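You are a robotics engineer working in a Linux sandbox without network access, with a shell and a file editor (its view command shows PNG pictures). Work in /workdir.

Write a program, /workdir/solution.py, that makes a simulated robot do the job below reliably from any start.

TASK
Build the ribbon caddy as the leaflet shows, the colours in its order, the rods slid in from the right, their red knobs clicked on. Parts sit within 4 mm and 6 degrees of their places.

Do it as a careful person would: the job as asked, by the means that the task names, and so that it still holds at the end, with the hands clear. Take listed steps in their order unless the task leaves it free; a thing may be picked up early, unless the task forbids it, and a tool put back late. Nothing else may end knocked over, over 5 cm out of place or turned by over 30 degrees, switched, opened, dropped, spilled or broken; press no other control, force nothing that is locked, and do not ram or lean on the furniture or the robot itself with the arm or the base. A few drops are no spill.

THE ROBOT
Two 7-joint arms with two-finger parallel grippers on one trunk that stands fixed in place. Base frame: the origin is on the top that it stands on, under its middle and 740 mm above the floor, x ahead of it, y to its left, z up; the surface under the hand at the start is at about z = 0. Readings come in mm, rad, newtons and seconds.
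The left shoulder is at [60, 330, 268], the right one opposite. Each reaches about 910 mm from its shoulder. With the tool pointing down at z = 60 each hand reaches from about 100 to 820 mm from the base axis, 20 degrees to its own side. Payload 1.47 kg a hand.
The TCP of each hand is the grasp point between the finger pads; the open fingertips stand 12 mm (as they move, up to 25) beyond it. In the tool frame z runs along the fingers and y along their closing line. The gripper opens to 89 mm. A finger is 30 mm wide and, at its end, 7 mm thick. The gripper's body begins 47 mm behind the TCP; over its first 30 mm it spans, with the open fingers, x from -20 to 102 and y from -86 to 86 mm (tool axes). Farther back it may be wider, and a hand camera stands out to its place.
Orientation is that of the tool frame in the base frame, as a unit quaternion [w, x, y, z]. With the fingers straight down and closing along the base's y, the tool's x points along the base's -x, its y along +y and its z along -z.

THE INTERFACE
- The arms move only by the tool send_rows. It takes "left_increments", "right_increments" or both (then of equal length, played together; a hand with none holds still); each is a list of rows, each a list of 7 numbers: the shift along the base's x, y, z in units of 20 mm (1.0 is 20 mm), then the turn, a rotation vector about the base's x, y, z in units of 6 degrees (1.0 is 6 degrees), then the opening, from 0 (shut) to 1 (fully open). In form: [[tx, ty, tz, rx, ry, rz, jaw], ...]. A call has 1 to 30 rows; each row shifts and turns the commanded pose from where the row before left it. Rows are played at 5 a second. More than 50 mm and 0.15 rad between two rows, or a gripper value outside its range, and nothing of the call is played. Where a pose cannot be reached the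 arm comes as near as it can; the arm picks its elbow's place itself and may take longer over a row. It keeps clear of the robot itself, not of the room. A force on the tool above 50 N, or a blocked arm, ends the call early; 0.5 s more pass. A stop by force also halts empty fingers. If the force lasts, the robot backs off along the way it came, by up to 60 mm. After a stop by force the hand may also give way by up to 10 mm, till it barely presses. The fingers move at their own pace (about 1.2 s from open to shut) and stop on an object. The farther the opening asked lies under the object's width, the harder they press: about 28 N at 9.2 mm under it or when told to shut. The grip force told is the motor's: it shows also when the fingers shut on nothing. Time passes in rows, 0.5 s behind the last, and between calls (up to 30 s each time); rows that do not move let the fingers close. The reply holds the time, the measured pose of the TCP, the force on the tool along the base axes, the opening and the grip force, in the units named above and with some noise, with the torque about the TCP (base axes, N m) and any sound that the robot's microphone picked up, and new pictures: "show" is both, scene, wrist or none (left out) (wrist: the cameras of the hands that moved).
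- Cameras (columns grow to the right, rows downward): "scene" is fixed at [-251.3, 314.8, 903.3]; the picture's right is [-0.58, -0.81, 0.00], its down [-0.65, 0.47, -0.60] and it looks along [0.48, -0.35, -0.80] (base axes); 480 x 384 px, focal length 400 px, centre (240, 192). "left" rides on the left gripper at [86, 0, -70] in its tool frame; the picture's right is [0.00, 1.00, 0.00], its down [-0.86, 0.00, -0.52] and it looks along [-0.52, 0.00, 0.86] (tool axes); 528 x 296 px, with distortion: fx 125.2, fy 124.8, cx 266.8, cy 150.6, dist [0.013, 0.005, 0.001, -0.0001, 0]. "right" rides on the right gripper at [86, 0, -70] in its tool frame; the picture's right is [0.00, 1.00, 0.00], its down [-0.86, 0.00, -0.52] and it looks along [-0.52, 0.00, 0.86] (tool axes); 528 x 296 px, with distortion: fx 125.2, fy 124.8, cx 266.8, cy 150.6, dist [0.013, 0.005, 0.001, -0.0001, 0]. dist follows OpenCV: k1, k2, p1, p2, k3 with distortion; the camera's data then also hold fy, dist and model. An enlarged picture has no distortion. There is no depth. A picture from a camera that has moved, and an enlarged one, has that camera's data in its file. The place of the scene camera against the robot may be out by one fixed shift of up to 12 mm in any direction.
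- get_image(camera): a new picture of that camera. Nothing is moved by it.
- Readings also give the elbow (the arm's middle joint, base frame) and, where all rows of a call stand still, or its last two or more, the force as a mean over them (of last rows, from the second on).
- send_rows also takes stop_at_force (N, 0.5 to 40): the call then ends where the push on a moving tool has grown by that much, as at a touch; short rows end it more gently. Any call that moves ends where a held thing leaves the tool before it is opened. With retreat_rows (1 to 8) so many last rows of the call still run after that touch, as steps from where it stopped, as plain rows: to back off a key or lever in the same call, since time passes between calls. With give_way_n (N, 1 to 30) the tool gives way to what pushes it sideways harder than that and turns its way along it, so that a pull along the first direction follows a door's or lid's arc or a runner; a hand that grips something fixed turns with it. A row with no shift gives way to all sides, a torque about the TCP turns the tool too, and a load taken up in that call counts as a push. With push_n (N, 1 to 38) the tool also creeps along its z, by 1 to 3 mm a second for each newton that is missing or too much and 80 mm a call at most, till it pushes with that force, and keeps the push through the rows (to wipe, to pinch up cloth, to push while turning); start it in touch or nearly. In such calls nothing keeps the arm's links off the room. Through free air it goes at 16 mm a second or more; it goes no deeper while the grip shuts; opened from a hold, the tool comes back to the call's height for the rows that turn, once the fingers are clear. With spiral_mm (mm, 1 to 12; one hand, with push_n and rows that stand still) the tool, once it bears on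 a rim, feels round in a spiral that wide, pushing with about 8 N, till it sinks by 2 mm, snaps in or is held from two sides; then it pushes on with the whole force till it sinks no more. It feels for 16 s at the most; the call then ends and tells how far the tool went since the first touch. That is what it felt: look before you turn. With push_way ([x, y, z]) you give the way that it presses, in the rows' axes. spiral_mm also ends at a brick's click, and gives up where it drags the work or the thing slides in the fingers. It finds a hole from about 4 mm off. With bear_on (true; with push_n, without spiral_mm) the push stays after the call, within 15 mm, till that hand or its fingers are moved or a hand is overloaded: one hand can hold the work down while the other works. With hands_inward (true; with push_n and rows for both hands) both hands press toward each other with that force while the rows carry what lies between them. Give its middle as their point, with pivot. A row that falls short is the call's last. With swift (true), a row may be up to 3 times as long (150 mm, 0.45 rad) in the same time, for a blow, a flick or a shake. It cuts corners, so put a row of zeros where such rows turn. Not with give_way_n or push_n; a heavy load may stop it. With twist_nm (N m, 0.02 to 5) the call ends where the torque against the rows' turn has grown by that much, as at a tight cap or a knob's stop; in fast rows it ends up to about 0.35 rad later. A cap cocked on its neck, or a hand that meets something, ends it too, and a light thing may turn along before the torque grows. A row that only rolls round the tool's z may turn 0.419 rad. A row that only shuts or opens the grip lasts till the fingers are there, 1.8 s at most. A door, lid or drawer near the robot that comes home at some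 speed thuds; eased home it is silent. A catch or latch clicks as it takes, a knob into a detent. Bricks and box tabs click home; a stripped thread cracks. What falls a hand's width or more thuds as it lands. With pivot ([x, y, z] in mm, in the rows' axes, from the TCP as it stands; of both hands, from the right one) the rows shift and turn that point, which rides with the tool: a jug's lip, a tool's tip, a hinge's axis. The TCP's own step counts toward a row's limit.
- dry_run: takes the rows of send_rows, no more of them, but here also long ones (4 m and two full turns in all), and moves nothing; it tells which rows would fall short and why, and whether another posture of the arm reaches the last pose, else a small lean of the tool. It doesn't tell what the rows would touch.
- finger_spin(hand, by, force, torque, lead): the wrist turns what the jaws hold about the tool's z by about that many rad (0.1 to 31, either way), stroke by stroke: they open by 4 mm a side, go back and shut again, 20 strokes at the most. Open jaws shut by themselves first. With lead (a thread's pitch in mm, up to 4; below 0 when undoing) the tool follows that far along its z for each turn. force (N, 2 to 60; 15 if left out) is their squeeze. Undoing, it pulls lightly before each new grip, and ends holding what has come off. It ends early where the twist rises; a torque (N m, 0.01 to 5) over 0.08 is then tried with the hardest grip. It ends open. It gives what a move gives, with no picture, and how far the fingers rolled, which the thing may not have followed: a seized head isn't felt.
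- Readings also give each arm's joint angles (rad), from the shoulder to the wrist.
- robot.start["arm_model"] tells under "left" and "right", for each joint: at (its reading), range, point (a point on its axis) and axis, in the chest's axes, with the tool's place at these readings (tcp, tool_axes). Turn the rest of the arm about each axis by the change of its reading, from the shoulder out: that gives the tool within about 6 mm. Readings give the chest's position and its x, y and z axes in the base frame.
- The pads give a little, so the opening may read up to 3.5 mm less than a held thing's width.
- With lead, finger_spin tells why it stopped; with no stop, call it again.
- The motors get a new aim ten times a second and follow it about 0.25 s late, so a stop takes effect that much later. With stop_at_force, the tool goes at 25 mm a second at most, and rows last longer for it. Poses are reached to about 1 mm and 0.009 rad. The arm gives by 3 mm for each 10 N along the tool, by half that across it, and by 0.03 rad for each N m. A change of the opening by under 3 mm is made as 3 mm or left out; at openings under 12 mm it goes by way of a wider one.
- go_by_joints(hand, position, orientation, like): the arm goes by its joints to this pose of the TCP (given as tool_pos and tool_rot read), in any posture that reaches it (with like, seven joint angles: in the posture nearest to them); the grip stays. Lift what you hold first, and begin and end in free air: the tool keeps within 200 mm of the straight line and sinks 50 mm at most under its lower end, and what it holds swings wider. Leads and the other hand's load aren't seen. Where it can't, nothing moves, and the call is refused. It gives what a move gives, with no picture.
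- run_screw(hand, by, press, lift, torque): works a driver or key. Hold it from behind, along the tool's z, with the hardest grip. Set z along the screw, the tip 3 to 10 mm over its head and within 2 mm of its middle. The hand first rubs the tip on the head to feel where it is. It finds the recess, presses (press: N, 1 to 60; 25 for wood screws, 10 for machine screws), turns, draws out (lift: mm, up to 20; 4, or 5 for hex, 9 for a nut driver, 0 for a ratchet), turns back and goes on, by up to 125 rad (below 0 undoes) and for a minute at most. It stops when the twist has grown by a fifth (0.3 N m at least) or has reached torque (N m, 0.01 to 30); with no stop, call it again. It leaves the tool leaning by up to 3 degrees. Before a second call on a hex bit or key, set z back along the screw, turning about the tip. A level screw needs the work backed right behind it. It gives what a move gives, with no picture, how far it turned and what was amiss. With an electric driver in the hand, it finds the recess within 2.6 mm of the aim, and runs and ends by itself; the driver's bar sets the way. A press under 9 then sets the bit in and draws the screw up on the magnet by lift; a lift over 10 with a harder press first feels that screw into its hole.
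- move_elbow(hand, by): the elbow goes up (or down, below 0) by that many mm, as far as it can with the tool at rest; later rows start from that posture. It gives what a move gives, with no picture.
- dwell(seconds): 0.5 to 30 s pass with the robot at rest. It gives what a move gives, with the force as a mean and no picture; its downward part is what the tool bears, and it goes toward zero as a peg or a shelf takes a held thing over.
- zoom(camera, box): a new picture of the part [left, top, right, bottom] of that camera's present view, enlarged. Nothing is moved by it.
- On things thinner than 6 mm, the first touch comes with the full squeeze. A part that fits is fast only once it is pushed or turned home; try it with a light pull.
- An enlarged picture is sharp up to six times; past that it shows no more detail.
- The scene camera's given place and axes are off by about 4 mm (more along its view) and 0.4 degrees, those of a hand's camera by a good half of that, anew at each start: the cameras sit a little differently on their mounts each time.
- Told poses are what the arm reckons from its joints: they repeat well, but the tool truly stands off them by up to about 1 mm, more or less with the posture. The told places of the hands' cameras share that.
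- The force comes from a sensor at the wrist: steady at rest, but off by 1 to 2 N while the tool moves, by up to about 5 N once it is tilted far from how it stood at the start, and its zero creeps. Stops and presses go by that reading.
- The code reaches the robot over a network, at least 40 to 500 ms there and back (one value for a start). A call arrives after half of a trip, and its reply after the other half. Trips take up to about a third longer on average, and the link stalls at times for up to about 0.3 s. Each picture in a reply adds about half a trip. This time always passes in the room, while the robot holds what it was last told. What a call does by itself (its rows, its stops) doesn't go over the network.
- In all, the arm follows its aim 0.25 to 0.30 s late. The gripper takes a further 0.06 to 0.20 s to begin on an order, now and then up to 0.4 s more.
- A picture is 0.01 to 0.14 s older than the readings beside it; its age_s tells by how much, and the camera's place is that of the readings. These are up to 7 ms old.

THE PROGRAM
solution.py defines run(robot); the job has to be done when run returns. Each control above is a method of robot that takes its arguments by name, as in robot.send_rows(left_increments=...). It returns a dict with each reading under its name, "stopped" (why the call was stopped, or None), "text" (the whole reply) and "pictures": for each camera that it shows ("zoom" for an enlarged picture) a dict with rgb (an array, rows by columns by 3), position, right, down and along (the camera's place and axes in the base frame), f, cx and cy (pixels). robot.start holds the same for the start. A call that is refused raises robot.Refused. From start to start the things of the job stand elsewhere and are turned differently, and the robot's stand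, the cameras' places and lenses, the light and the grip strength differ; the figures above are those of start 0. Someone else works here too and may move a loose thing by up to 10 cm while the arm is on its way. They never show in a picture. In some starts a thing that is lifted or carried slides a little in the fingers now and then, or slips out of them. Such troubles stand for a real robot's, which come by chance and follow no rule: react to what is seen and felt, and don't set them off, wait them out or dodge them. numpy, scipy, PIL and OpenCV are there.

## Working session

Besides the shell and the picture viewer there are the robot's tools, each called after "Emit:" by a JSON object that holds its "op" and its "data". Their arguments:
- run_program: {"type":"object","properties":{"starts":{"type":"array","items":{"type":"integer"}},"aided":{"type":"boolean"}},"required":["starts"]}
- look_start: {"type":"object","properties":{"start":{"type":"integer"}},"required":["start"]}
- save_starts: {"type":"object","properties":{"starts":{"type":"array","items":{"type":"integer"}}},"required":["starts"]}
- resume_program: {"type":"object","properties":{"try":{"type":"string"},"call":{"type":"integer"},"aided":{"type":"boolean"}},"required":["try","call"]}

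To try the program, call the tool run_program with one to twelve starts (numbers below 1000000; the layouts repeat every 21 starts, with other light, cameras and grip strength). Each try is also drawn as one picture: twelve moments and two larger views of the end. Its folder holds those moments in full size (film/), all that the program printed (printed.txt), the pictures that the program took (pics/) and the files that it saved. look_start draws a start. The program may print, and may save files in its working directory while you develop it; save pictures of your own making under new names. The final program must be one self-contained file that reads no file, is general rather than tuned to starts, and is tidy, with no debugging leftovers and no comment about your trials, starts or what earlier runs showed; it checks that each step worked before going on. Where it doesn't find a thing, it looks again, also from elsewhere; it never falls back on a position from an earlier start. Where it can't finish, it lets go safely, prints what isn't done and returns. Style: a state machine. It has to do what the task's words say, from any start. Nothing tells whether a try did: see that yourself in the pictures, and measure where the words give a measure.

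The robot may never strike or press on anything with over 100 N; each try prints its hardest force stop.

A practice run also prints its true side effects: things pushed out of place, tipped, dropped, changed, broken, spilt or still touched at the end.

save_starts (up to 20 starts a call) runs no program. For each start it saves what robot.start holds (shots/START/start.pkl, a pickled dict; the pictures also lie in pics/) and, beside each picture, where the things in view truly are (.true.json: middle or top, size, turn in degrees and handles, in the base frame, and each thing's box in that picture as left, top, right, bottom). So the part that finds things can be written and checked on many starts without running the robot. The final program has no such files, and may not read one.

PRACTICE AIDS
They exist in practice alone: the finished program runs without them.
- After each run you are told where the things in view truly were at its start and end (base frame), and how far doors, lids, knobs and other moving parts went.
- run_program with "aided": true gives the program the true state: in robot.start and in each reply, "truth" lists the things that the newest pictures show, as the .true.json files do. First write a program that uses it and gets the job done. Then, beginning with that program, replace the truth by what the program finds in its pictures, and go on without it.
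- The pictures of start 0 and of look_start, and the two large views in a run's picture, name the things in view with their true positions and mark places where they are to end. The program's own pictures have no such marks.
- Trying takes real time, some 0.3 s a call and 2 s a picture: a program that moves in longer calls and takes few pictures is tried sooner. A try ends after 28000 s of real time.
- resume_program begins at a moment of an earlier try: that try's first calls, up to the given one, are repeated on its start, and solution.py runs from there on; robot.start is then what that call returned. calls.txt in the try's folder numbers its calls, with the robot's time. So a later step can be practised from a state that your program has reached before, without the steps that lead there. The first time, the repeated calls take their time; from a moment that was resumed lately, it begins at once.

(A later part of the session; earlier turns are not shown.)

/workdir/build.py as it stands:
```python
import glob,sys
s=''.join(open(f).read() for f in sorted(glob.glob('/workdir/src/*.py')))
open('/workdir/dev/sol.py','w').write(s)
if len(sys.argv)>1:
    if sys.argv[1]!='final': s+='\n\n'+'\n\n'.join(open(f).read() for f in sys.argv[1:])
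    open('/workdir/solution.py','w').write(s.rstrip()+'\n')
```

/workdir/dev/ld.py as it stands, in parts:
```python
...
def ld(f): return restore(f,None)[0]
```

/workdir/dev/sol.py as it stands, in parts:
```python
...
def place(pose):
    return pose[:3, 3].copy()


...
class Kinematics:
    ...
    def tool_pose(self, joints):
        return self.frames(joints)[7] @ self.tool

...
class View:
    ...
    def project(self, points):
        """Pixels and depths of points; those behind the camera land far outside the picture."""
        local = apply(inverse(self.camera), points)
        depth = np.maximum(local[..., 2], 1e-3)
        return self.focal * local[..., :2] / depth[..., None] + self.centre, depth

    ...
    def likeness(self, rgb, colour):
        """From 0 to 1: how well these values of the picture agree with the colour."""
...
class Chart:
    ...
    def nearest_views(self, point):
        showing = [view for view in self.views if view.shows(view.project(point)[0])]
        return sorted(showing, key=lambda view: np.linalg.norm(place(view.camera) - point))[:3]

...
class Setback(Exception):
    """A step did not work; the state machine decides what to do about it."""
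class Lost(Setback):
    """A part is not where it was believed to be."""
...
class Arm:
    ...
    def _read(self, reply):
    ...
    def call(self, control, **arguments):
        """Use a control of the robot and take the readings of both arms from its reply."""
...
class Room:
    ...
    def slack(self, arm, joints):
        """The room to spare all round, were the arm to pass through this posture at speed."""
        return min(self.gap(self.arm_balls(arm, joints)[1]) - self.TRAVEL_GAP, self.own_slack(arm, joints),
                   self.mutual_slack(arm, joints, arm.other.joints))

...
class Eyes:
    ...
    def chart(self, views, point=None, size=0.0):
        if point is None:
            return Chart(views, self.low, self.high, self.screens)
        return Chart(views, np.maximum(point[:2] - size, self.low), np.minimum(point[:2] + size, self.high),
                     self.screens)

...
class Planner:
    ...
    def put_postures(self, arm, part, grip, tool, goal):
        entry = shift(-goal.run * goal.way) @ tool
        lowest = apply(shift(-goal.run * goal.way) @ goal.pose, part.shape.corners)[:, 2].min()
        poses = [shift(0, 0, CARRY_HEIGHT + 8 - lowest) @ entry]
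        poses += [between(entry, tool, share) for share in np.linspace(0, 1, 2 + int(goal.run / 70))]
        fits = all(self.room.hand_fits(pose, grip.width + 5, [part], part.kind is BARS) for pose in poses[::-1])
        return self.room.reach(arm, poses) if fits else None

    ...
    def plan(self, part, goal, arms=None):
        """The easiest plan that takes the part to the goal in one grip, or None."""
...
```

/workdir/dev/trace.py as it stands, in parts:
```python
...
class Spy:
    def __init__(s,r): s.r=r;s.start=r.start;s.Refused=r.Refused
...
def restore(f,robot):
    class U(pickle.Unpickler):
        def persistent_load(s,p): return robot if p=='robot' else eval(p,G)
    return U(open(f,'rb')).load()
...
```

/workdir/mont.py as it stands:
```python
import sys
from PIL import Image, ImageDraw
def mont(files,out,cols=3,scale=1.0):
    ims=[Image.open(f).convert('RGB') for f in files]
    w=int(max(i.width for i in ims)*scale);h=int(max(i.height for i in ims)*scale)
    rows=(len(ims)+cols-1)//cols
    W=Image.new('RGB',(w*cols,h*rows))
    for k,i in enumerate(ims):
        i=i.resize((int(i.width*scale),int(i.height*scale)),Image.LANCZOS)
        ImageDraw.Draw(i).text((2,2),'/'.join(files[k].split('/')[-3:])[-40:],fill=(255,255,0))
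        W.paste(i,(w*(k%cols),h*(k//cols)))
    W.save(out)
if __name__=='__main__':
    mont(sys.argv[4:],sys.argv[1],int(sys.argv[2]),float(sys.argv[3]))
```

```bash
cd /workdir && for s in 1 2; do echo == $s; cut -c1-260 runs/012_start$s/log.txt | head -120; done
```

```text
== 1
[0 0s] SURVEY
   find oak 14 0.85 [212.  30.  21.]
   cpu 7
[46 70s] CALIBRATE
[73 123s] FIND_PARTS
   find cream 14 0.97 [ 215. -239.   40.] | 0.91 [ 192. -197.   40.]
   find cream 14 0.91 [ 192. -197.   40.] | 0.34 [619. 567.  40.]
   find blue 14 0.66 [164. 215.  31.] | 0.03 [195. 210.  31.]
   find purple 14 0.74 [300. 268.  31.] | 0.06 [267. 274.  31.]
   find pink 14 0.72 [173. 302.  31.] | 0.07 [198. 287.  31.]
   find white 14 0.88 [305. 356.  31.] | 0.25 [695. 567.  31.]
   find red 14 0.73 [302. 312.  31.] | 0.05 [332. 318.  31.]
   find orange 14 0.66 [168. 259.  31.] | 0.05 [206. 256.  31.]
   find yellow 14 0.88 [297. 224.  31.] | 0.10 [298. 247.  31.]
   find green 14 0.73 [178. 347.  31.] | 0.04 [205. 331.  31.]
   find teal 14 0.77 [307. 399.  31.] | 0.03 [337. 409.  31.]
   find beech 14 0.90 [ 448. -339.   17.] | 0.88 [ 392. -334.   17.]
   find beech 14 0.88 [ 392. -334.   17.]
   find walnut 14 0.96 [385. 345.  12.] | 0.95 [465. 261.  11.]
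   find walnut 14 0.95 [465. 261.  11.]
   find red 14 0.89 [ 241. -341.   11.] | 0.83 [ 255. -432.   11.]
   find red 14 0.83 [ 255. -432.   11.]
   find black 14 0.35 [175. 168.  31.] | 0.20 [335. 244.  31.]
   find black 2 0.42 [164. 170.  31.]
   find black 2 0.09 [333. 241.  31.]
   cpu 48
[91 182s] CHOOSE
  PLAN base [212.  32.  21.] -> spot [305.  20.   0.] right grip 3 slant 0/0 [ 1.2   0.19  0.    2.4  -0.    0.55 -1.9 ] [ 0.89  0.25  0.    2.32 -0.    0.58 -0.68]
[91 182s] APPROACH
   confirm base 1.00 fill 1.00 [ 0.23  0.22 -0.44 -0.    0.   -0.04] d 1
   confirm base 1.00 fill 1.00 [ 0.11 -0.12  0.09 -0.    0.    0.06] d 2
[99 203s] GRASP
   feel right 8 N short -0.3 off [ 0.09 -0.03  0.31  0.12  0.23 -0.35] F [-0.3  0.2  0.3] w 61.9
[103 213s] CARRY
[105 218s] ALIGN
[106 220s] LOWER
   feel right 11 N short 1.7 off [ 0.32  0.72 -1.69  0.32  0.1   0.33] F [ 0.2  1.3 -4.2] w 52.1
[107 223s] RELEASE
[109 228s] VERIFY
   confirm base 1.00 fill 0.99 [ 0.04 -0.4  -0.61 -0.    0.   -0.05] d 3
   truth caddy base [-0.6   0.04 -1.39] -90.0 0
[110 228s] CHOOSE
  PLAN end panel [ 192. -197.   40.] -> left panel [305. 129.  11.] right grip 1 slant 15/15 [ 1.17 -0.39  0.    2.95  2.72 -0.41 -2.09] [ 1.    0.47  0.    1.87  0.27  0.97 -2.31]
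[110 228s] APPROACH
   confirm end panel 0.99 fill 1.00 [ 0.01 -0.2   0.19  0.    0.   -0.01] d 4
   confirm end panel 1.00 fill 1.00 [ 0.27  0.26  0.09  0.    0.   -0.04] d 5
[117 242s] GRASP
   feel right 8 N short 0.1 off [-0.26 -1.02 -0.15 -0.39  0.19 -0.04] F [0.  0.1 0.5] w 27.6
[121 252s] CARRY
   REFUSED go_by_joints it found no way there; nothing moved
  !! CARRY go_by_joints was refused: it found no way there; nothing moved
[123 255s] RECOVER
END 123 255.0 missing ['left panel', 'right panel', 'blue reel', 'purple reel', 'pink reel', 'white reel', 'black reel', 'red reel', 'orange reel', 'yellow reel', 'green reel', 'teal reel', 'back rod', 'front rod', 'back knob', 'front knob', 'back bar', 'front
== 2
[0 0s] SURVEY
   find oak 14 0.89 [227. 125.  24.] | 0.01 [459. -73.  22.]
   cpu 6
[46 58s] CALIBRATE
[73 102s] FIND_PARTS
   find cream 14 0.95 [273. -37.  41.] | 0.93 [286. -83.  41.]
   find cream 14 0.93 [286. -83.  41.] | 0.07 [234. 772.  40.]
   find blue 14 0.63 [197. 426.  31.] | 0.04 [163. 424.  31.]
   find purple 14 0.69 [311. 449.  31.] | 0.03 [346. 449.  31.]
   find pink 14 0.79 [192. 513.  31.] | 0.05 [219. 527.  31.]
   find white 14 0.79 [307. 536.  32.]
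   find red 14 0.73 [309. 493.  31.] | 0.11 [310. 472.  31.]
   find orange 14 0.68 [194. 470.  31.] | 0.04 [223. 476.  31.]
   find yellow 14 0.84 [313. 405.  31.] | 0.05 [344. 413.  31.]
   find green 14 0.70 [190. 558.  31.] | 0.04 [156. 555.  31.]
   find teal 14 0.74 [305. 581.  31.] | 0.06 [333. 570.  31.]
   find beech 14 0.94 [470. -65.  18.] | 0.92 [414. -67.  18.]
   find beech 14 0.92 [414. -67.  18.]
   find walnut 14 0.96 [384. 462.  13.] | 0.95 [503. 553.  13.]
   find walnut 14 0.95 [503. 553.  13.] | 0.43 [-70. 552.  12.]
   find red 14 0.82 [  75. -196.   11.] | 0.81 [ 257. -167.   11.]
   find red 14 0.81 [ 257. -167.   11.]
   find black 14 0.40 [211. 383.  31.] | 0.02 [694. 653.  31.]
   find black 2 0.41 [199. 382.  31.]
   cpu 53
[87 161s] CHOOSE
  PLAN base [226. 125.  24.] -> spot [260. 170.   0.] left grip 3 slant 0/0 [ 0.96 -0.19  0.    2.86  0.    0.47  1.08] [ 0.59 -0.22  0.    2.89  0.    0.47  2.16]
[87 161s] APPROACH
   confirm base 1.00 fill 0.94 [ 0.06  0.52  0.06  0.    0.   -0.03] d 1
   confirm base 1.00 fill 0.92 [ 0.25  0.1   0.18 -0.    0.    0.01] d 2
[93 171s] GRASP
   feel left 8 N short -0.3 off [-0.31  0.58  0.33 -0.12  0.11  0.01] F [ 0.3 -0.6  0.2] w 62.1
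[97 180s] CARRY
[98 182s] ALIGN
[99 184s] LOWER
   feel left 11 N short 4.8 off [ 0.17  0.55 -4.82  0.16 -0.16 -0.33] F [ 0.3 -0.4 -6.6] w 52.0
[100 187s] RELEASE
[102 190s] VERIFY
   confirm base 1.00 fill 0.98 [-0.95  0.94  1.24 -0.   -0.    0.44] d 3
   truth caddy base [-0.94  0.05 -3.24] -90.0 0
[103 190s] CHOOSE
  PLAN end panel [273. -37.  41.] -> left panel [260. 280.  13.] left grip 2 slant 15/15 [0.94 0.19 0.   2.31 0.35 0.77 0.93] [ 0.19 -0.42  0.    2.91  0.07  0.91  0.16]
[103 190s] APPROACH
   confirm end panel 1.00 fill 1.00 [ 0.39 -0.29  0.27 -0.    0.   -0.12] d 4
   confirm end panel 1.00 fill 1.00 [-0.4  -0.08  0.36  0.    0.   -0.08] d 5
[108 197s] GRASP
   feel left 8 N short -0.2 off [ 0.48 -0.01  0.07 -0.19  0.03 -0.17] F [ 0.5 -0.7  0.1] w 27.5
[112 206s] CARRY
[113 208s] ALIGN
   measure base 1.00 [-0.24 -0.69  0.03  0.07 -0.12  0.05] part 0.91 fill 0.92 [ 0.    0.31  1.16 -0.01 -0.3   0.49] rel [-108.92    1.23   37.08] d [6, 7]
[124 225s] LOWER
   feel left 5 N short 4.8 off [-0.77 -0.22 -4.73 -0.28  0.07 -0.2 ] F [ 1.5 -1.1  0.7] w 12.0
[125 227s] RELEASE
[127 231s] VERIFY
   measure base 0.99 [-0.16 -0.23 -0.48  0.18 -0.16 -0.03] part 0.99 fill 1.00 [-0.47  1.01  1.7   0.47  0.24  0.07] rel [-109.26    1.22   14.47] d [8, 9]
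   truth end panel [ 0.07 -0.55 -0.25] 1.0 0
[129 231s] CHOOSE
  PLAN end panel [286. -83.  41.] -> right panel [261.  62.  13.] right grip 0 slant 0/0 [ 0.83 -0.13  0.    2.73 -0.    0.54  0.57] [ 1.1   0.16  0.    2.34 -0.01  0.64  1.1 ]
[129 231s] APPROACH
   confirm end panel 1.00 fill 1.00 [-0.03 -0.1   0.26  0.   -0.    0.2 ] d 10
   confirm end panel 1.00 fill 1.00 [-0.26  0.16  0.4   0.   -0.   -0.07] d 11
[134 239s] GRASP
   feel right 8 N short 0.3 off [ 0.09  0.79 -0.32  0.26 -0.2  -0.03] F [-0.4  0.  -0.2] w 28.5
[138 248s] CARRY
[139 249s] ALIGN
   measure base 0.98 [ 0.73  0.92  0.63 -0.32  0.3  -0.01] part 1.00 fill 0.99 [ 1.01  0.42  1.09 -0.09  0.8  -0.24] rel [109.39  -0.88  37.  ] d [12, 13]
[148 260s] LOWER
   feel right 5 N short 4.4 off [ 0.45 -0.24 -4.4   0.18 -0.06  0.27] F [-0.4 -0.1  0.5] w 12.0
[149 262s] RELEASE
[151 266s] VERIFY
   measure base 0.97 [-0.37 -0.06 -0.18 -0.01  0.03  0.01] part 1.00 fill 1.00 [-0.63  0.77  2.11  0.99  0.43  0.04] rel [108.73   0.8   14.35] d [14, 15]
   truth end panel [-0.82  0.05 -1.15] 0.0 0
[153 266s] CHOOSE
  PLAN blue reel [197. 426.  31.] -> blue reel [299. 247.  53.] left grip 0 slant 15/0 [-0.11 -0.52 -0.5   3.07 -0.49  0.84  1.49] [ 0.33 -0.42  0.    3.   -0.    0.56  1.91]
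[153 266s] APPROACH
   confirm blue reel 0.81 fill 0.82 [ 0.59 -0.1   0.45  0.    0.   -1.  ] d 16
   confirm blue reel 0.90 fill 0.74 [-0.53  0.18  1.01 -0.    0.    0.52] d 17
[158 274s] GRASP
   feel left 8 N short -0.1 off [-0.21 -0.23  0.13 -0.12 -0.18  0.12] F [ 0.7 -0.4  0.1] w 63.7
[162 288s] CARRY
[163 289s] ALIGN
   measure base 0.89 [ 0.37  0.12  0.29  0.04 -0.01 -0.05] part 0.95 fill 0.69 [ 0.99 -0.54  3.    0.   -0.18  0.06] rel [-77.55  38.98  84.42] d [18, 19]
[170 296s] LOWER
   feel left 5 N short 4.2 off [ 0.17  0.31 -4.22 -0.15  0.07 -0.09] F [-0.5 -0.5  1.1] w 53.6
[171 299s] RELEASE
[173 303s] VERIFY
   measure base 0.97 [ 0.01 -0.02 -0.19  0.    0.    0.  ] part 0.89 fill 0.77 [ 0.12 -0.24  0.1  -0.02  0.64  0.13] rel [-75.9   38.79  51.78] d [20, 21]
   truth satin ribbon reel [-0.46  0.16 -1.89] 0.0 90
[175 303s] CHOOSE
  PLAN purple reel [311. 449.  31.] -> purple reel [300. 209.  53.] left grip 0 slant 0/0 [-0.44 -0.22  0.    2.93  0.    0.43  1.18] [ 0.47 -0.35  0.    2.95 -0.    0.55  2.05]
[175 303s] APPROACH
   confirm purple reel 0.86 fill 0.83 [ 0.97  0.06  0.62  0.    0.   -0.25] d 22
   confirm purple reel 0.93 fill 0.74 [-0.25 -0.07  1.11 -0.    0.    0.06] d 23
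[180 309s] GRASP
   feel left 8 N short 0.1 off [-0.82 -0.11 -0.13 -0.17  0.32 -0.11] F [ 0.8 -0.3  0.1] w 64.3
[184 318s] CARRY
[185 320s] ALIGN
   measure base 1.00 [-0.27 -0.12  0.19 -0.01 -0.01  0.  ] part 0.99 fill 0.69 [0.88 0.03 2.13 0.   0.44 0.01] rel [-38.5   39.41  83.32] d [24, 25]
[192 327s] LOWER
   feel left 5 N short 3.9 off [-0.1  -0.25 -3.93 -0.29 -0.22 -0.14] F [-0.3 -0.3  0.3] w 53.6
[193 330s] RELEASE
[195 334s] VERIFY
   measure base 0.99 [ 0.01  0.18 -0.17  0.01  0.    0.02] part 0.93 fill 0.79 [ 0.66 -0.12  0.47 -0.    0.38  0.28] rel [-37.34  38.72  52.13] d [26, 27]
   truth satin ribbon reel [-0.79 -0.13 -1.87] 1.0 90
[197 334s] CHOOSE
  PLAN pink reel [192. 513.  31.] -> pink reel [300. 171.  53.] left grip 0 slant 15/0 [-0.82 -0.26  0.    2.93 -0.28  0.69 -2.08] [ 0.58 -0.27  0.    2.88 -0.    0.53 -0.98]
[197 334s] APPROACH
   confirm pink reel 0.83 fill 0.79 [ 1.07  2.73  0.45  0.    0.   -1.27] d 28
   confirm pink reel 0.93 fill 0.69 [-0.25 -0.19  0.76 -0.    0.   -0.11] d 29
[202 344s] GRASP
   feel left 8 N short 1.1 off [-0.25 -0.05 -1.06  0.03  0.16 -0.14] F [ 0.2 -0.9  0.1] w 64.3
[206 353s] CARRY
[210 362s] ALIGN
   measure base 1.00 [ 0.04  0.18  0.18 -0.01 -0.08 -0.12] part 0.87 fill 0.68 [ 0.31  0.35  0.69  0.01  0.84 -0.14] rel [-0.11 37.78 81.28] d [30, 31]
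[217 370s] LOWER
   feel left 5 N short 3.9 off [ 0.25 -0.79 -3.9   0.17 -0.06  0.05] F [ 0.2 -0.4  0.8] w 54.1
[218 373s] RELEASE
[220 376s] VERIFY
   measure base 0.98 [-0.05 -0.14 -0.12 -0.01  0.01  0.02] part 0.95 fill 0.83 [ 0.8  -0.31  1.24 -0.08  0.19  0.04] rel [ 0.85 38.83 52.86] d [32, 33]
   truth satin ribbon reel [-1.13 -1.13 -1.9 ] 0.0 90
```

```bash
cd /workdir && for s in 3 5 17; do echo == $s; grep -E "PLAN|REFUSED|!!|truth|TEXT" runs/012_start$s/log.txt | cut -c1-260; tail -3 runs/012_start$s/calls.txt | cut -c1-500; done;  tail -3 runs/012_start1/calls.txt | cut -c1-500; ls runs/012_start1 | head -80
```

```text
== 3
  PLAN base [191. 129.  22.] -> spot [260. 125.   0.] right grip 1 slant 0/0 [1.31 0.41 0.   2.06 0.   0.67 1.29] [ 1.24  0.36  0.    2.15  0.    0.63 -0.07]
   truth caddy base [-0.53  1.23 -1.95] -105.0 0
  PLAN end panel [150. -57.  40.] -> left panel [288. 231.  12.] left grip 0 slant 0/0 [1.34 0.06 0.   2.51 0.   0.57 1.63] [ 0.41 -0.48  0.    3.    0.    0.62  0.15]
   truth end panel [ 1.18 -0.55  0.28] -15.0 0
  PLAN end panel [ 164. -103.   40.] -> right panel [232.  22.  12.] left grip 0 slant 0/0 [ 1.34  0.19  0.    2.33  0.    0.62 -1.52] [ 1.06 -0.09  0.    2.66 -0.    0.57 -2.33]
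   truth end panel [ 0.22 -0.12  0.19] -15.0 0
  PLAN blue reel [239. 356.  31.] -> blue reel [316. 191.  51.] left grip 1 slant 15/15 [ 0.41  0.    0.    2.78  2.63 -0.51 -0.73] [ 0.37 -0.27  0.    2.88  0.51  0.56 -1.89]
   REFUSED go_by_joints it found no way there; nothing moved
  !! CARRY go_by_joints was refused: it found no way there; nothing moved
164 290.9 s send_rows
165 292.7 s send_rows
166 294.6 s send_rows
== 5
  PLAN base [250.  76.  22.] -> spot [290.  50.   0.] left grip 3 slant 0/0 [ 1.05 -0.15  0.    2.83 -0.    0.47 -0.2 ] [ 0.81  0.09  0.    2.55 -0.    0.51  2.38]
   truth caddy base [ 0.92 -0.06 -1.9 ] -90.0 0
  PLAN end panel [ 215. -158.   41.] -> left panel [290. 160.  12.] left grip 0 slant 0/0 [1.26 0.37 0.   2.07 0.   0.71 1.43] [ 0.64 -0.32  0.    2.88 -0.    0.57  0.64]
   truth end panel [0.55 0.17 0.39] 0.0 0
  PLAN end panel [ 224. -205.   40.] -> right panel [290. -58.  12.] right grip 2 slant 15/15 [ 1.09 -0.27  0.    2.88  2.62 -0.43  1.39] [0.77 0.04 0.   2.47 0.25 0.84 0.59]
   REFUSED go_by_joints it found no way there; nothing moved
  !! CARRY go_by_joints was refused: it found no way there; nothing moved
135 249.9 s send_rows
136 251.8 s send_rows
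137 253.9 s go_by_joints
== 17
  PLAN end panel [ 295. -354.   40.] -> left panel [294. -24.  12.] right grip 0 slant 0/0 [-0.1  -0.52  0.    3.05 -0.    0.61  0.16] [ 0.92  0.01  0.    2.55 -0.    0.58  0.99]
   truth end panel [-0.47 -1.03  0.35] -4.0 0
  PLAN end panel [ 282. -401.   40.] -> right panel [ 278. -241.   12.] right grip 0 slant 0/0 [-0.31 -0.53  0.    3.06 -0.    0.61 -0.04] [ 0.39 -0.55  0.    3.05 -0.    0.64  0.46]
   truth end panel [-0.26 -0.29  0.12] -5.0 0
  PLAN blue reel [191. 166.  31.] -> blue reel [331. -60.  51.] right grip 0 slant 15/0 [ 1.22  0.48  0.    1.98  0.35  0.8  -0.58] [ 0.78  0.03  0.    2.56 -0.    0.55 -0.71]
   truth satin ribbon reel [-0.57 -0.02 -0.1 ] -5.0 90
  PLAN purple reel [309. 173.  31.] -> purple reel [328. -98.  51.] right grip 0 slant 0/0 [ 1.11  0.55  0.    1.85  0.    0.73 -0.11] [ 0.71 -0.05  0.    2.66 -0.    0.53 -0.78]
   truth satin ribbon reel [-0.8  -0.43 -0.24] 3.0 90
  PLAN pink reel [194. 253.  31.] -> pink reel [ 325. -135.   51.] left grip 1 slant 15/15 [ 0.93  0.07  0.    2.71  2.84 -0.59 -0.42] [ 1.03  0.35  0.    2.18  0.37  0.43 -0.95]
   REFUSED go_by_joints it found no way there; nothing moved
  !! CARRY go_by_joints was refused: it found no way there; nothing moved
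203 330.4 s go_by_joints
204 332.4 s go_by_joints
205 334.3 s go_by_joints
120 250.3 s send_rows
121 252.4 s send_rows
122 255.0 s go_by_joints
calls.txt
d001.jpg
d001.pkl
d002.jpg
d002.pkl
d003.jpg
d003.pkl
d004.jpg
d004.pkl
d005.jpg
d005.pkl
film
film.png
layout.pkl
log.txt
pics
printed.txt
s0073_FIND_PARTS.pkl
s0091_CHOOSE.pkl
s0105_ALIGN.pkl
s0110_CHOOSE.pkl
s0123_RECOVER.pkl
solution.py
```

```bash
cd /workdir && sed -i 's/CALLS\[0\]+=1;log(.   REFUSED.,n,e);raise/log("   REFUSED",n,e,k.get("like") and np.array(k["like"]));raise/' dev/trace.py && grep -n REFUSED dev/trace.py && cat dev/ld.py && cat dev/fake.py && tail -25 runs/012_start2/log.txt | cut -c1-220
```

```text
25:                log("   REFUSED",n,e,k.get("like") and np.array(k["like"]));raise
import sys,os,runpy,pickle,glob
os.makedirs('/tmp/ld',exist_ok=True);_c=os.getcwd();os.chdir('/tmp/ld')
exec(open('/workdir/dev/sol.py').read());exec(open('/workdir/dev/trace.py').read());os.chdir(_c);LOG=sys.stdout
def ld(f): return restore(f,None)[0]
"""Offline stand-in: python3 dev/fake.py LAYOUT [seed] ; runs solution.py in /tmp/fake/N"""
import sys,os,json,glob,pickle,runpy,time
sys.path.insert(0,'/workdir/dev')
from sol import *
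cv2.setNumThreads(1)
NAMES='red orange yellow green teal blue purple pink white black'.split()
def rgb(t,g,b):
    r=np.array([t/2,g,-t/2]);return np.clip(np.exp(r-r.max()+np.log(150)+b)-6,0,255)
RGB=dict(table=rgb(-.1,0,0),cream=rgb(.09,.01,.2),beech=rgb(.42,.05,.11),oak=rgb(.71,.02,-.1),walnut=rgb(.43,-.04,-.75),red=rgb(1,-.55,-.1),orange=rgb(1.35,.05,0),yellow=rgb(1.3,.45,0),green=rgb(-.03,.55,-.4),teal=rgb(-.9,.44,-.3),blue=rgb(-.8,-.12,-.5),purple=rgb(-.17,-.5,-.5),pink=rgb(.33,-.32,0),white=rgb(.09,.01,.25),black=rgb(.11,0,-1.25),holder=rgb(.85,.0,-1.4),floor=rgb(.7,-.12,-.3),grey=rgb(.06,0,-.1))
def layout(s,rng):
    T=[];seen=set()
    for f in sorted(glob.glob(f'/workdir/shots/{s}/pics/*.true.json'))[::-1]:
        j=json.load(open(f))
        for t in (j if isinstance(j,list) else j.get('things',j)):
            if tuple(t['centre']) not in seen: seen.add(tuple(t['centre']));T.append(t)
    P=[];cols=iter(NAMES)
    for t in T:
        n=t['name'];c=t['centre']
        if 'caddy base' in n: P.append(Part(BASES,'oak',flat_pose(*c[:2],t['yaw'])))
        if 'end panel' in n: P.append(Part(PANELS,'cream',flat_pose(*c[:2],t['yaw']+90,6)))
        if 'slotted' in n: P.append(Part(BARS,'walnut',flat_pose(*c[:2],t['yaw'])))
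        if 'satin' in n: P.append(Part(REELS,next(cols),flat_pose(*c[:2],t['yaw']+90,31)))
        if 'reel rod' in n and not any(p.kind is RODS for p in P):
            for y in(0,56): P.append(Part(RODS,'beech',flat_pose(*c[:2],t['yaw']+90,17)@shift(112.5,y,0)))
    f=f'/workdir/dev/layouts/{s}.pkl'
    if os.path.exists(f):
        yc,L=pickle.load(open(f,'rb'));K={k.name:k for k in(BASES,PANELS,REELS,RODS,KNOBS,BARS)}
        return [Part(K[n],c,p) for n,c,p in L],yc
    yc=min((-120,-20,80,180),key=lambda y:abs(y-P[0].pose[1,3]))
    while sum(p.kind is KNOBS for p in P)<2:
        c=(rng.uniform(100,420),yc-rng.uniform(330,480))
        if min(p.gap(np.array([[*c,20,12]])) for p in P)>30 and np.hypot(c[0]-60,c[1]+330)>130: P.append(Part(KNOBS,'red',shift(*c)@turn(Y,90)))
    return P,yc
class Fake:
    class Refused(Exception): pass
    def __init__(s,n,seed):
        s.rng=np.random.default_rng(seed);s.parts,s.yc=layout(n,s.rng);s.base=s.parts[0]
        s.start=pickle.load(open(f'/workdir/shots/{n}/start.pkl','rb'));s.t=0
        s.A={h:Arm(s,h) for h in('left','right')}
        s.fixed=[Thing('h',p.kind.holder,'holder',p.pose) for p in s.parts if p.kind.holder]
        for t in s.fixed:
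            if t.shape is ROD_RACK: t.pose=shift(0,0,-15)@t.pose
        s.fixed+=[Thing('l',LEAFLET,'cream',shift(525,s.yc,0))]+[Thing('c',COLUMN,'grey',shift(60,y,0)@turn(Y,-90)) for y in(330,-330)]
        s.events=eval(os.environ.get('EV','{}'));s.grips=0
    def reply(s,**k):
        r=dict(stopped=None,text='',time_s=s.t,pictures={})
        for h,a in s.A.items():
            x,y,z,w=Rotation.from_matrix(a.pose[:3,:3]).as_quat()
            r.update({h+'_tool_pos':place(a.pose),h+'_tool_rot':[w,x,y,z],h+'_joint angles':a.joints,h+'_width':a.width,h+'_contact_force':[0,0,0],h+'_moment':[0,0,0]})
            if a.load: a.load.pose=a.pose@a.rel
        r.update(k);return r
    def dwell(s,seconds): s.t+=seconds;return s.reply()
    def dry_run(s,**k): return dict(stopped=None,text='every row is in reach')
    def drop(s,a,st):
        p=a.load;a.load=None;a.width=0;st=shift(0,0,-apply(st,p.shape.corners)[:,2].min())@st;c=p.middle()
        for k in range(5000):
            p.pose=flat_pose(*(c[:2]+s.rng.normal(0,30+k/20,2)),s.rng.uniform(0,360))@st;b=moved_balls(p.pose,p.shape.balls)
            if p.middle()[0]>60 and min(t.gap(b) for t in s.parts+s.fixed if t is not p)>5: break
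        print('FAKE dropped',p.name,p.middle())
    def go_by_joints(s,hand,position,orientation,like):
        a=s.A[hand];a.joints=np.array(like);a.pose=a.kinematics.tool_pose(a.joints);s.t+=3
        if a.load and s.grips in s.events: s.reply();s.drop(a,s.events.pop(s.grips))
        return s.reply()
    def send_rows(s,stop_at_force=None,**k):
        for h,a in s.A.items():
            rows=k.get(h+'_increments')
            if rows is None: continue
            s.t+=len(rows)/5+.7;T=a.pose.copy();way=np.sum(rows,0)[:3]*20
            cut=1
            if stop_at_force and a.load:
                for q in [x.pose for x in leaflet_seats(s.base) if x.kind is a.load.kind]:
                    d=(place(q)-place(a.load.pose))@unit(way)
                    if np.linalg.norm(place(a.load.pose)+d*unit(way)-place(q))<3 and -1<d<np.linalg.norm(way) and way@(s.base.pose[:3,:3]@a.load.kind.way)>0: cut=d/np.linalg.norm(way)
                lo=a.load.lowest()-4*(a.load is s.base)
                if lo+way[2]<0: cut=-lo/way[2]
            for r in rows:
                p=place(T)+20*np.array(r[:3])*cut;T=spin(np.radians(6*np.array(r[3:6])))@T;T[:3,3]=p
                q=a.kinematics._converge(a.joints,T)
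                if q is None or (q<a.kinematics.limits[:,0]).any() or (q>a.kinematics.limits[:,1]).any(): print('FAKE short',q);break
                a.joints,a.pose=q,T.copy()
            s.reply();w=rows[-1][6]*88.9
            if a.load:
                if w>a.width+1: a.load=None;a.width=w
            else:
                if w<a.width-3:
                    for p in s.parts:
                        pts=block(np.linspace(-14,14,8),np.arange(-a.width/2,a.width/2,.5),fingertip(a.width-10)-np.linspace(1,38,12));m=p.shape.holds(apply(inverse(p.pose)@a.pose,pts))
                        if m.any():
                            y=pts[m,1];w=y.max()-y.min()+.25;a.load=p;a.rel=shift(0,-(y.max()+y.min())/2)@inverse(a.pose)@p.pose;s.grips+=1;break
                a.width=w
        return s.reply()
    def zoom(s,camera,box):
        a=s.A[camera];C=a.pose@a.told_mount;k=528/(box[2]-box[0]);L=a.lens;f,cx,cy=L['f']*k,(L['cx']-box[0])*k,(L['cy']-box[1])*k
        v,u=np.mgrid[0:296,0:528];eye=place(C);rays=np.stack([(u+.5-cx)/f,(v+.5-cy)/f,np.ones(u.shape)],-1)@C[:3,:3].T*1000
        depth=np.where(rays[...,2]<0,-eye[2]/np.minimum(rays[...,2],-1e-6),50);g=eye+rays*depth[...,None]
        im=np.where(((abs(g[...,1]-s.yc)<600)&(g[...,0]>-75)&(g[...,0]<725))[...,None],RGB['table'],RGB['floor'])
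        label=Thing('l',LABEL,'red',s.base.pose)
        for t in s.parts+s.fixed+[label]+[Thing('g',fingers(round(b.width)),'black',b.pose) for b in s.A.values()]:
            c=apply(inverse(C),t.corners())
            if c[:,2].max()<1: continue
            px=f*c[:,:2]/np.maximum(c[:,2:],1)+(cx,cy);lo=np.clip(px.min(0),0,(528,296)).astype(int);hi=np.clip(px.max(0)+1,0,(528,296)).astype(int)
            w=np.s_[lo[1]:hi[1],lo[0]:hi[0]]
            if not depth[w].size: continue
            h=t.hit(eye,eye+rays[w].reshape(-1,3)).reshape(depth[w].shape);m=h<depth[w];depth[w][m]=h[m];im[w][m]=RGB[t.colour]
        im=cv2.GaussianBlur(im,(0,0),0.7).astype(np.uint8)
        return dict(stopped=None,text='',pictures=dict(zoom=dict(rgb=im,position=eye,right=C[:3,0],down=C[:3,1],along=C[:3,2],f=f,cx=cx,cy=cy)))
LABEL=Shape([block((-25,25),(-95.2,-94),(8,20))],50)
@functools.cache
def fingers(w): return Shape([block((-15,15),(s*w/2,s*(w/2+7)),(fingertip(w),fingertip(w)-42)) for s in(-1,1)]+[block((-22,30),(-50,50),(-48,-280))],500)
if __name__=='__main__':
    for n in sys.argv[1].split(','):
        n=int(n);seed=int(sys.argv[2]) if len(sys.argv)>2 else 0;d=f'/tmp/fake/{n}';os.system(f'rm -rf {d}; mkdir -p {d}');os.chdir(d);t0=time.time()
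        r=Fake(n,seed);runpy.run_path('/workdir/solution.py')['run'](r)
        bad=[x.name for x in leaflet_seats(r.base) if not any(p.kind is x.kind and p.colour==x.colour and distance(p.pose,x.pose)<3 for p in r.parts)]
        print('layout',n,'robot s',round(r.t),'real',round(time.time()-t0),'base',place(r.base.pose).round(),round(heading(r.base.pose[:3,0])),'missing',bad,flush=True)
   feel left 5 N short 3.9 off [ 0.25 -0.79 -3.9   0.17 -0.06  0.05] F [ 0.2 -0.4  0.8] w 54.1
[218 373s] RELEASE
[220 376s] VERIFY
   measure base 0.98 [-0.05 -0.14 -0.12 -0.01  0.01  0.02] part 0.95 fill 0.83 [ 0.8  -0.31  1.24 -0.08  0.19  0.04] rel [ 0.85 38.83 52.86] d [32, 33]
   truth satin ribbon reel [-1.13 -1.13 -1.9 ] 0.0 90
[222 376s] CHOOSE
  PLAN white reel [307. 536.  32.] -> white reel [300. 133.  53.] left grip 0 slant 0/0 [-0.7  -0.08  0.    2.78  0.    0.44  0.92] [ 0.69 -0.19  0.    2.81  0.    0.53  2.26]
[222 376s] APPROACH
   confirm white reel 0.73 fill 0.90 [ 0.6  -0.14  0.65  0.    0.   -0.2 ] d 34
   confirm white reel 0.91 fill 0.85 [-0.37  0.24  1.2  -0.    0.    0.2 ] d 35
[227 384s] GRASP
   feel left 8 N short 0.3 off [-0.51 -0.8  -0.3  -0.15 -0.33 -0.21] F [ 0.6 -1.   0.2] w 64.3
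[231 393s] CARRY
[233 396s] ALIGN
   measure base 1.00 [-0.02 -0.08  0.21  0.    0.05  0.07] part 0.81 fill 0.94 [0.76 0.36 0.71 0.   0.76 0.04] rel [36.17 39.06 81.56] d [36, 37]
[240 403s] LOWER
   feel left 5 N short 4.8 off [-0.1   0.72 -4.77  0.11 -0.28  0.08] F [-0.5 -0.4  0.5] w 53.6
[241 406s] RELEASE
[243 410s] VERIFY
   measure base 1.00 [ 0.49 -0.05 -0.17  0.01 -0.01  0.02] part 0.89 fill 0.71 [ 0.03 -0.24  1.16  0.07 -0.11  0.09] rel [37.57 38.8  52.81] d [38, 39]
   truth satin ribbon reel [-0.27  0.31 -1.95] 1.0 90
[245 410s] CHOOSE
  !! CHOOSE the black reel has not been found
[245 410s] RECOVER
END 245 409.6 missing ['black reel', 'red reel', 'orange reel', 'yellow reel', 'green reel', 'teal reel', 'back rod', 'front rod', 'back knob', 'front knob', 'back bar', 'front bar']
```

```bash
cd /workdir && cat > dev/x1.py <<'EOF'
def run(robot):
    robot=Spy(robot)
    job,state,CALLS[0]=restore('/workdir/runs/012_start1/s0123_RECOVER.pkl',robot)
    for a in job.room.arms: a._read(robot.start)
    arm=job.plan.arm;goal=job.plan.put_postures[0];q0=arm.joints.copy()
    def go(q,like=True):
        pose=arm.kinematics.tool_pose(q);x,y,z,w=Rotation.from_matrix(pose[:3,:3]).as_quat().tolist()
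        try:
            arm.call("go_by_joints",hand=arm.side,position=place(pose).tolist(),orientation=[w,x,y,z],**(dict(like=q.tolist()) if like else {}))
            print('ok',q,arm.joints,place(arm.pose),round(job.room.slack(arm,q)));return True
        except Setback as e: print('NO',q,place(pose),round(job.room.slack(arm,q)),e)
    print(q0,goal)
    if go(goal): go(q0)
    for q in np.linspace(q0,goal,9)[1:]: go(q)
    go(goal,False)
    go(q0)
    go(goal,False)
EOF
python3 build.py dev/trace.py dev/x1.py
cat > /tmp/b.py <<'EOF'
exec(open('/workdir/dev/ld.py').read())
for s in (1,2):
    job=ld(glob.glob(f'/workdir/runs/012_start{s}/s*RECOVER.pkl')[0])
    c=np.array([(164,170,31),(199,382,31)][s-1],float)
    ch=job.eyes.chart(job.eyes.views)
    ims=[]
    for v in ch.nearest_views(c):
        p=v.project(c)[0].astype(int);im=cv2.copyMakeBorder(v.rgb,40,40,40,40,0)[p[1]:p[1]+80,p[0]:p[0]+80]
        lk=v.likeness(im.astype(np.float32),'black')
        ims+=[im[...,::-1],np.repeat((lk*255).astype(np.uint8)[...,None],3,2)]
    cv2.imwrite(f'/tmp/b{s}.png',cv2.resize(np.hstack(ims),None,fx=3,fy=3,interpolation=cv2.INTER_CUBIC))
cv2.imwrite('/tmp/b.png',np.vstack([cv2.imread(f'/tmp/b{s}.png') for s in (1,2)]))
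EOF
python3 /tmp/b.py; grep "find black" runs/012_*/log.txt; ls runs/012_start2/pics | head -70 | tail -25
```

```text
runs/012_start0/log.txt:   find black 14 0.42 [126.   0.  31.] | 0.27 [ 310. -436.   31.]
runs/012_start0/log.txt:   find black 2 0.44 [128.   1.  31.]
runs/012_start0/log.txt:   find black 2 0.19 [ 302. -433.   31.]
runs/012_start1/log.txt:   find black 14 0.35 [175. 168.  31.] | 0.20 [335. 244.  31.]
runs/012_start1/log.txt:   find black 2 0.42 [164. 170.  31.]
runs/012_start1/log.txt:   find black 2 0.09 [333. 241.  31.]
runs/012_start17/log.txt:   find black 14 0.44 [200. 121.  31.] | 0.28 [ 298. -385.   31.]
runs/012_start17/log.txt:   find black 2 0.43 [192. 121.  31.]
runs/012_start17/log.txt:   find black 2 0.17 [ 266. -375.   31.]
runs/012_start2/log.txt:   find black 14 0.40 [211. 383.  31.] | 0.02 [694. 653.  31.]
runs/012_start2/log.txt:   find black 2 0.41 [199. 382.  31.]
runs/012_start3/log.txt:   find black 14 0.52 [237. 311.  31.] | 0.29 [282. 340.  31.]
runs/012_start3/log.txt:   find black 2 0.52 [237. 312.  31.]
runs/012_start3/log.txt:   find black 2 0.47 [237. 312.  31.]
runs/012_start5/log.txt:   find black 14 0.53 [216. 275.  31.] | 0.13 [450. 303.  31.]
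runs/012_start5/log.txt:   find black 2 0.56 [215. 275.  31.]
085_zoom.png
089_zoom.json
089_zoom.png
093_zoom.json
093_zoom.png
096_zoom.json
096_zoom.png
101_zoom.json
101_zoom.png
106_zoom.json
106_zoom.png
111_zoom.json
111_zoom.png
113_zoom.json
113_zoom.png
125_zoom.json
125_zoom.png
129_zoom.json
129_zoom.png
131_zoom.json
131_zoom.png
139_zoom.json
139_zoom.png
145_zoom.json
145_zoom.pngTraceback (most recent call last):
  File "/tmp/b.py", line 3, in <module>
    job=ld(glob.glob(f'/workdir/runs/012_start{s}/s*RECOVER.pkl')[0])
  File "<string>", line 4, in ld
  File "<string>", line 81, in restore
TypeError: Lost.__init__() missing 1 required positional argument: 'how'
```

Emit:
{"op": "resume_program", "data": {"try": "012_start1", "call": 121, "aided": true}}

```text
start 1: the program ran to its end; ended at 268 s after 12 calls; force stops 0; side effects: rc end0 is still touched; picture: runs/013_start1/film.png
truly, at the start (base frame, mm): caddy base middle [213.0, 31.0, 20.0], turned -2.0 degrees; end panel middle [192.0, -198.0, 40.0], turned 28.0 degrees; slotted bar middle [386.0, 345.0, 12.0], turned 78.0 degrees; end panel middle [215.0, -240.0, 40.0], turned 28.0 degrees; slotted bar middle [465.0, 261.0, 12.0], turned 80.0 degrees; satin ribbon reel middle [303.0, 312.0, 31.0], turned 177.0 degrees; satin ribbon reel middle [169.0, 259.0, 31.0], turned 174.0 degrees; satin ribbon reel middle [298.0, 224.0, 31.0], turned 177.0 degrees; satin ribbon reel middle [178.0, 347.0, 31.0], turned 174.0 degrees; satin ribbon reel middle [308.0, 400.0, 31.0], turned 177.0 degrees; satin ribbon reel middle [164.0, 215.0, 31.0], turned 174.0 degrees; satin ribbon reel middle [301.0, 268.0, 31.0], turned 177.0 degrees; satin ribbon reel middle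 [174.0, 303.0, 31.0], turned 174.0 degrees; satin ribbon reel middle [305.0, 356.0, 31.0], turned 177.0 degrees; satin ribbon reel middle [160.0, 172.0, 31.0], turned 174.0 degrees; reel rod middle [392.0, -334.0, 17.0], turned 175.0 degrees
truly, at the end (base frame, mm): caddy base middle [304.0, 20.0, 20.0], turned -90.0 degrees; end panel middle [304.0, 128.0, 150.0], turned -180.0 degrees; slotted bar middle [386.0, 345.0, 12.0], turned 78.0 degrees; end panel middle [215.0, -240.0, 40.0], turned 28.0 degrees; slotted bar middle [465.0, 261.0, 12.0], turned 80.0 degrees; satin ribbon reel middle [303.0, 312.0, 31.0], turned 177.0 degrees; satin ribbon reel middle [169.0, 259.0, 31.0], turned 174.0 degrees; satin ribbon reel middle [298.0, 224.0, 31.0], turned 177.0 degrees; satin ribbon reel middle [178.0, 347.0, 31.0], turned 174.0 degrees; satin ribbon reel middle [308.0, 400.0, 31.0], turned 177.0 degrees; satin ribbon reel middle [164.0, 215.0, 31.0], turned 174.0 degrees; satin ribbon reel middle [301.0, 268.0, 31.0], turned 177.0 degrees; satin ribbon reel middle [174.0, 303.0, 31.0], turned 174.0 degrees; satin ribbon reel middle [305.0, 356.0, 31.0], turned 177.0 degrees; satin ribbon reel middle [160.0, 172.0, 31.0], turned 174.0 degrees; reel rod middle [392.0, -334.0, 17.0], turned 175.0 degrees
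[ 1.2  -0.68 -0.07  2.79  2.87 -0.85 -2.34] [ 0.99  0.32  0.    1.76  0.23  1.21 -2.25]
NO [ 0.99  0.32  0.    1.76  0.23  1.21 -2.25] [307.25 128.92 177.58] 60 go_by_joints was refused: it found no way there; nothing moved
ok [ 1.17 -0.56 -0.06  2.66  2.54 -0.59 -2.33] [ 1.15 -0.56 -0.06  2.66  2.56 -0.58 -2.35] [ 282.9 -126.7  209.3] 58
ok [ 1.14 -0.43 -0.05  2.53  2.21 -0.33 -2.32] [ 1.16 -0.43 -0.06  2.53  2.21 -0.34 -2.31] [349.  -36.  263.5] 92
ok [ 1.12 -0.31 -0.04  2.4   1.88 -0.08 -2.31] [ 1.14 -0.3  -0.06  2.4   1.9  -0.08 -2.32] [373.2  58.4 312.3] 92
ok [ 1.09 -0.18 -0.04  2.27  1.55  0.18 -2.3 ] [ 1.07 -0.18 -0.01  2.27  1.57  0.19 -2.31] [361.6 140.4 333.8] 93
ok [ 1.07 -0.05 -0.03  2.14  1.22  0.44 -2.29] [ 1.05 -0.05 -0.01  2.15  1.24  0.44 -2.3 ] [329.7 193.9 322.2] 72
ok [ 1.04  0.07 -0.02  2.02  0.89  0.7  -2.28] [ 1.03  0.07 -0.01  2.02  0.9   0.7  -2.28] [299.5 209.  281.8] 17
ok [ 1.01  0.2  -0.01  1.89  0.56  0.96 -2.26] [ 1.02  0.2  -0.02  1.89  0.56  0.96 -2.27] [288.8 185.5 226.5] 44
ok [ 0.99  0.32  0.    1.76  0.23  1.21 -2.25] [ 0.96  0.33  0.03  1.76  0.22  1.21 -2.25] [307.7 128.4 177.1] 60
ok [ 0.99  0.32  0.    1.76  0.23  1.21 -2.25] [ 0.96  0.33  0.03  1.76  0.23  1.21 -2.25] [307.6 128.5 177. ] 60
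NO [ 1.2  -0.68 -0.07  2.79  2.87 -0.85 -2.34] [ 181.97 -203.22  169.25] 21 go_by_joints was refused: it found no way there; nothing moved
ok [ 0.99  0.32  0.    1.76  0.23  1.21 -2.25] [ 0.96  0.33  0.03  1.76  0.23  1.21 -2.25] [307.6 128.5 177. ] 60
```

View /tmp/b.png

```text
The path /tmp/b.png does not exist. Please provide a valid path.
```

```bash
cd /workdir && cat >> dev/trace.py <<'EOF'

_li=Lost.__init__
Lost.__init__=lambda s,p,*h: _li(s,p,*h) if h else Setback.__init__(s,p)
EOF
python3 /tmp/b.py; ls runs/012_start2/pics/*.png | sed -n 22,30p; python3 mont.py /tmp/b3.png 2 1.4 $(ls runs/012_start2/pics/*zoom.png | sed -n 23,24p) $(ls runs/012_start0/pics/*zoom.png | sed -n 23,24p)
```

```text
runs/012_start2/pics/082_zoom.png
runs/012_start2/pics/085_zoom.png
runs/012_start2/pics/089_zoom.png
runs/012_start2/pics/093_zoom.png
runs/012_start2/pics/096_zoom.png
runs/012_start2/pics/101_zoom.png
runs/012_start2/pics/106_zoom.png
runs/012_start2/pics/111_zoom.png
runs/012_start2/pics/113_zoom.png
```

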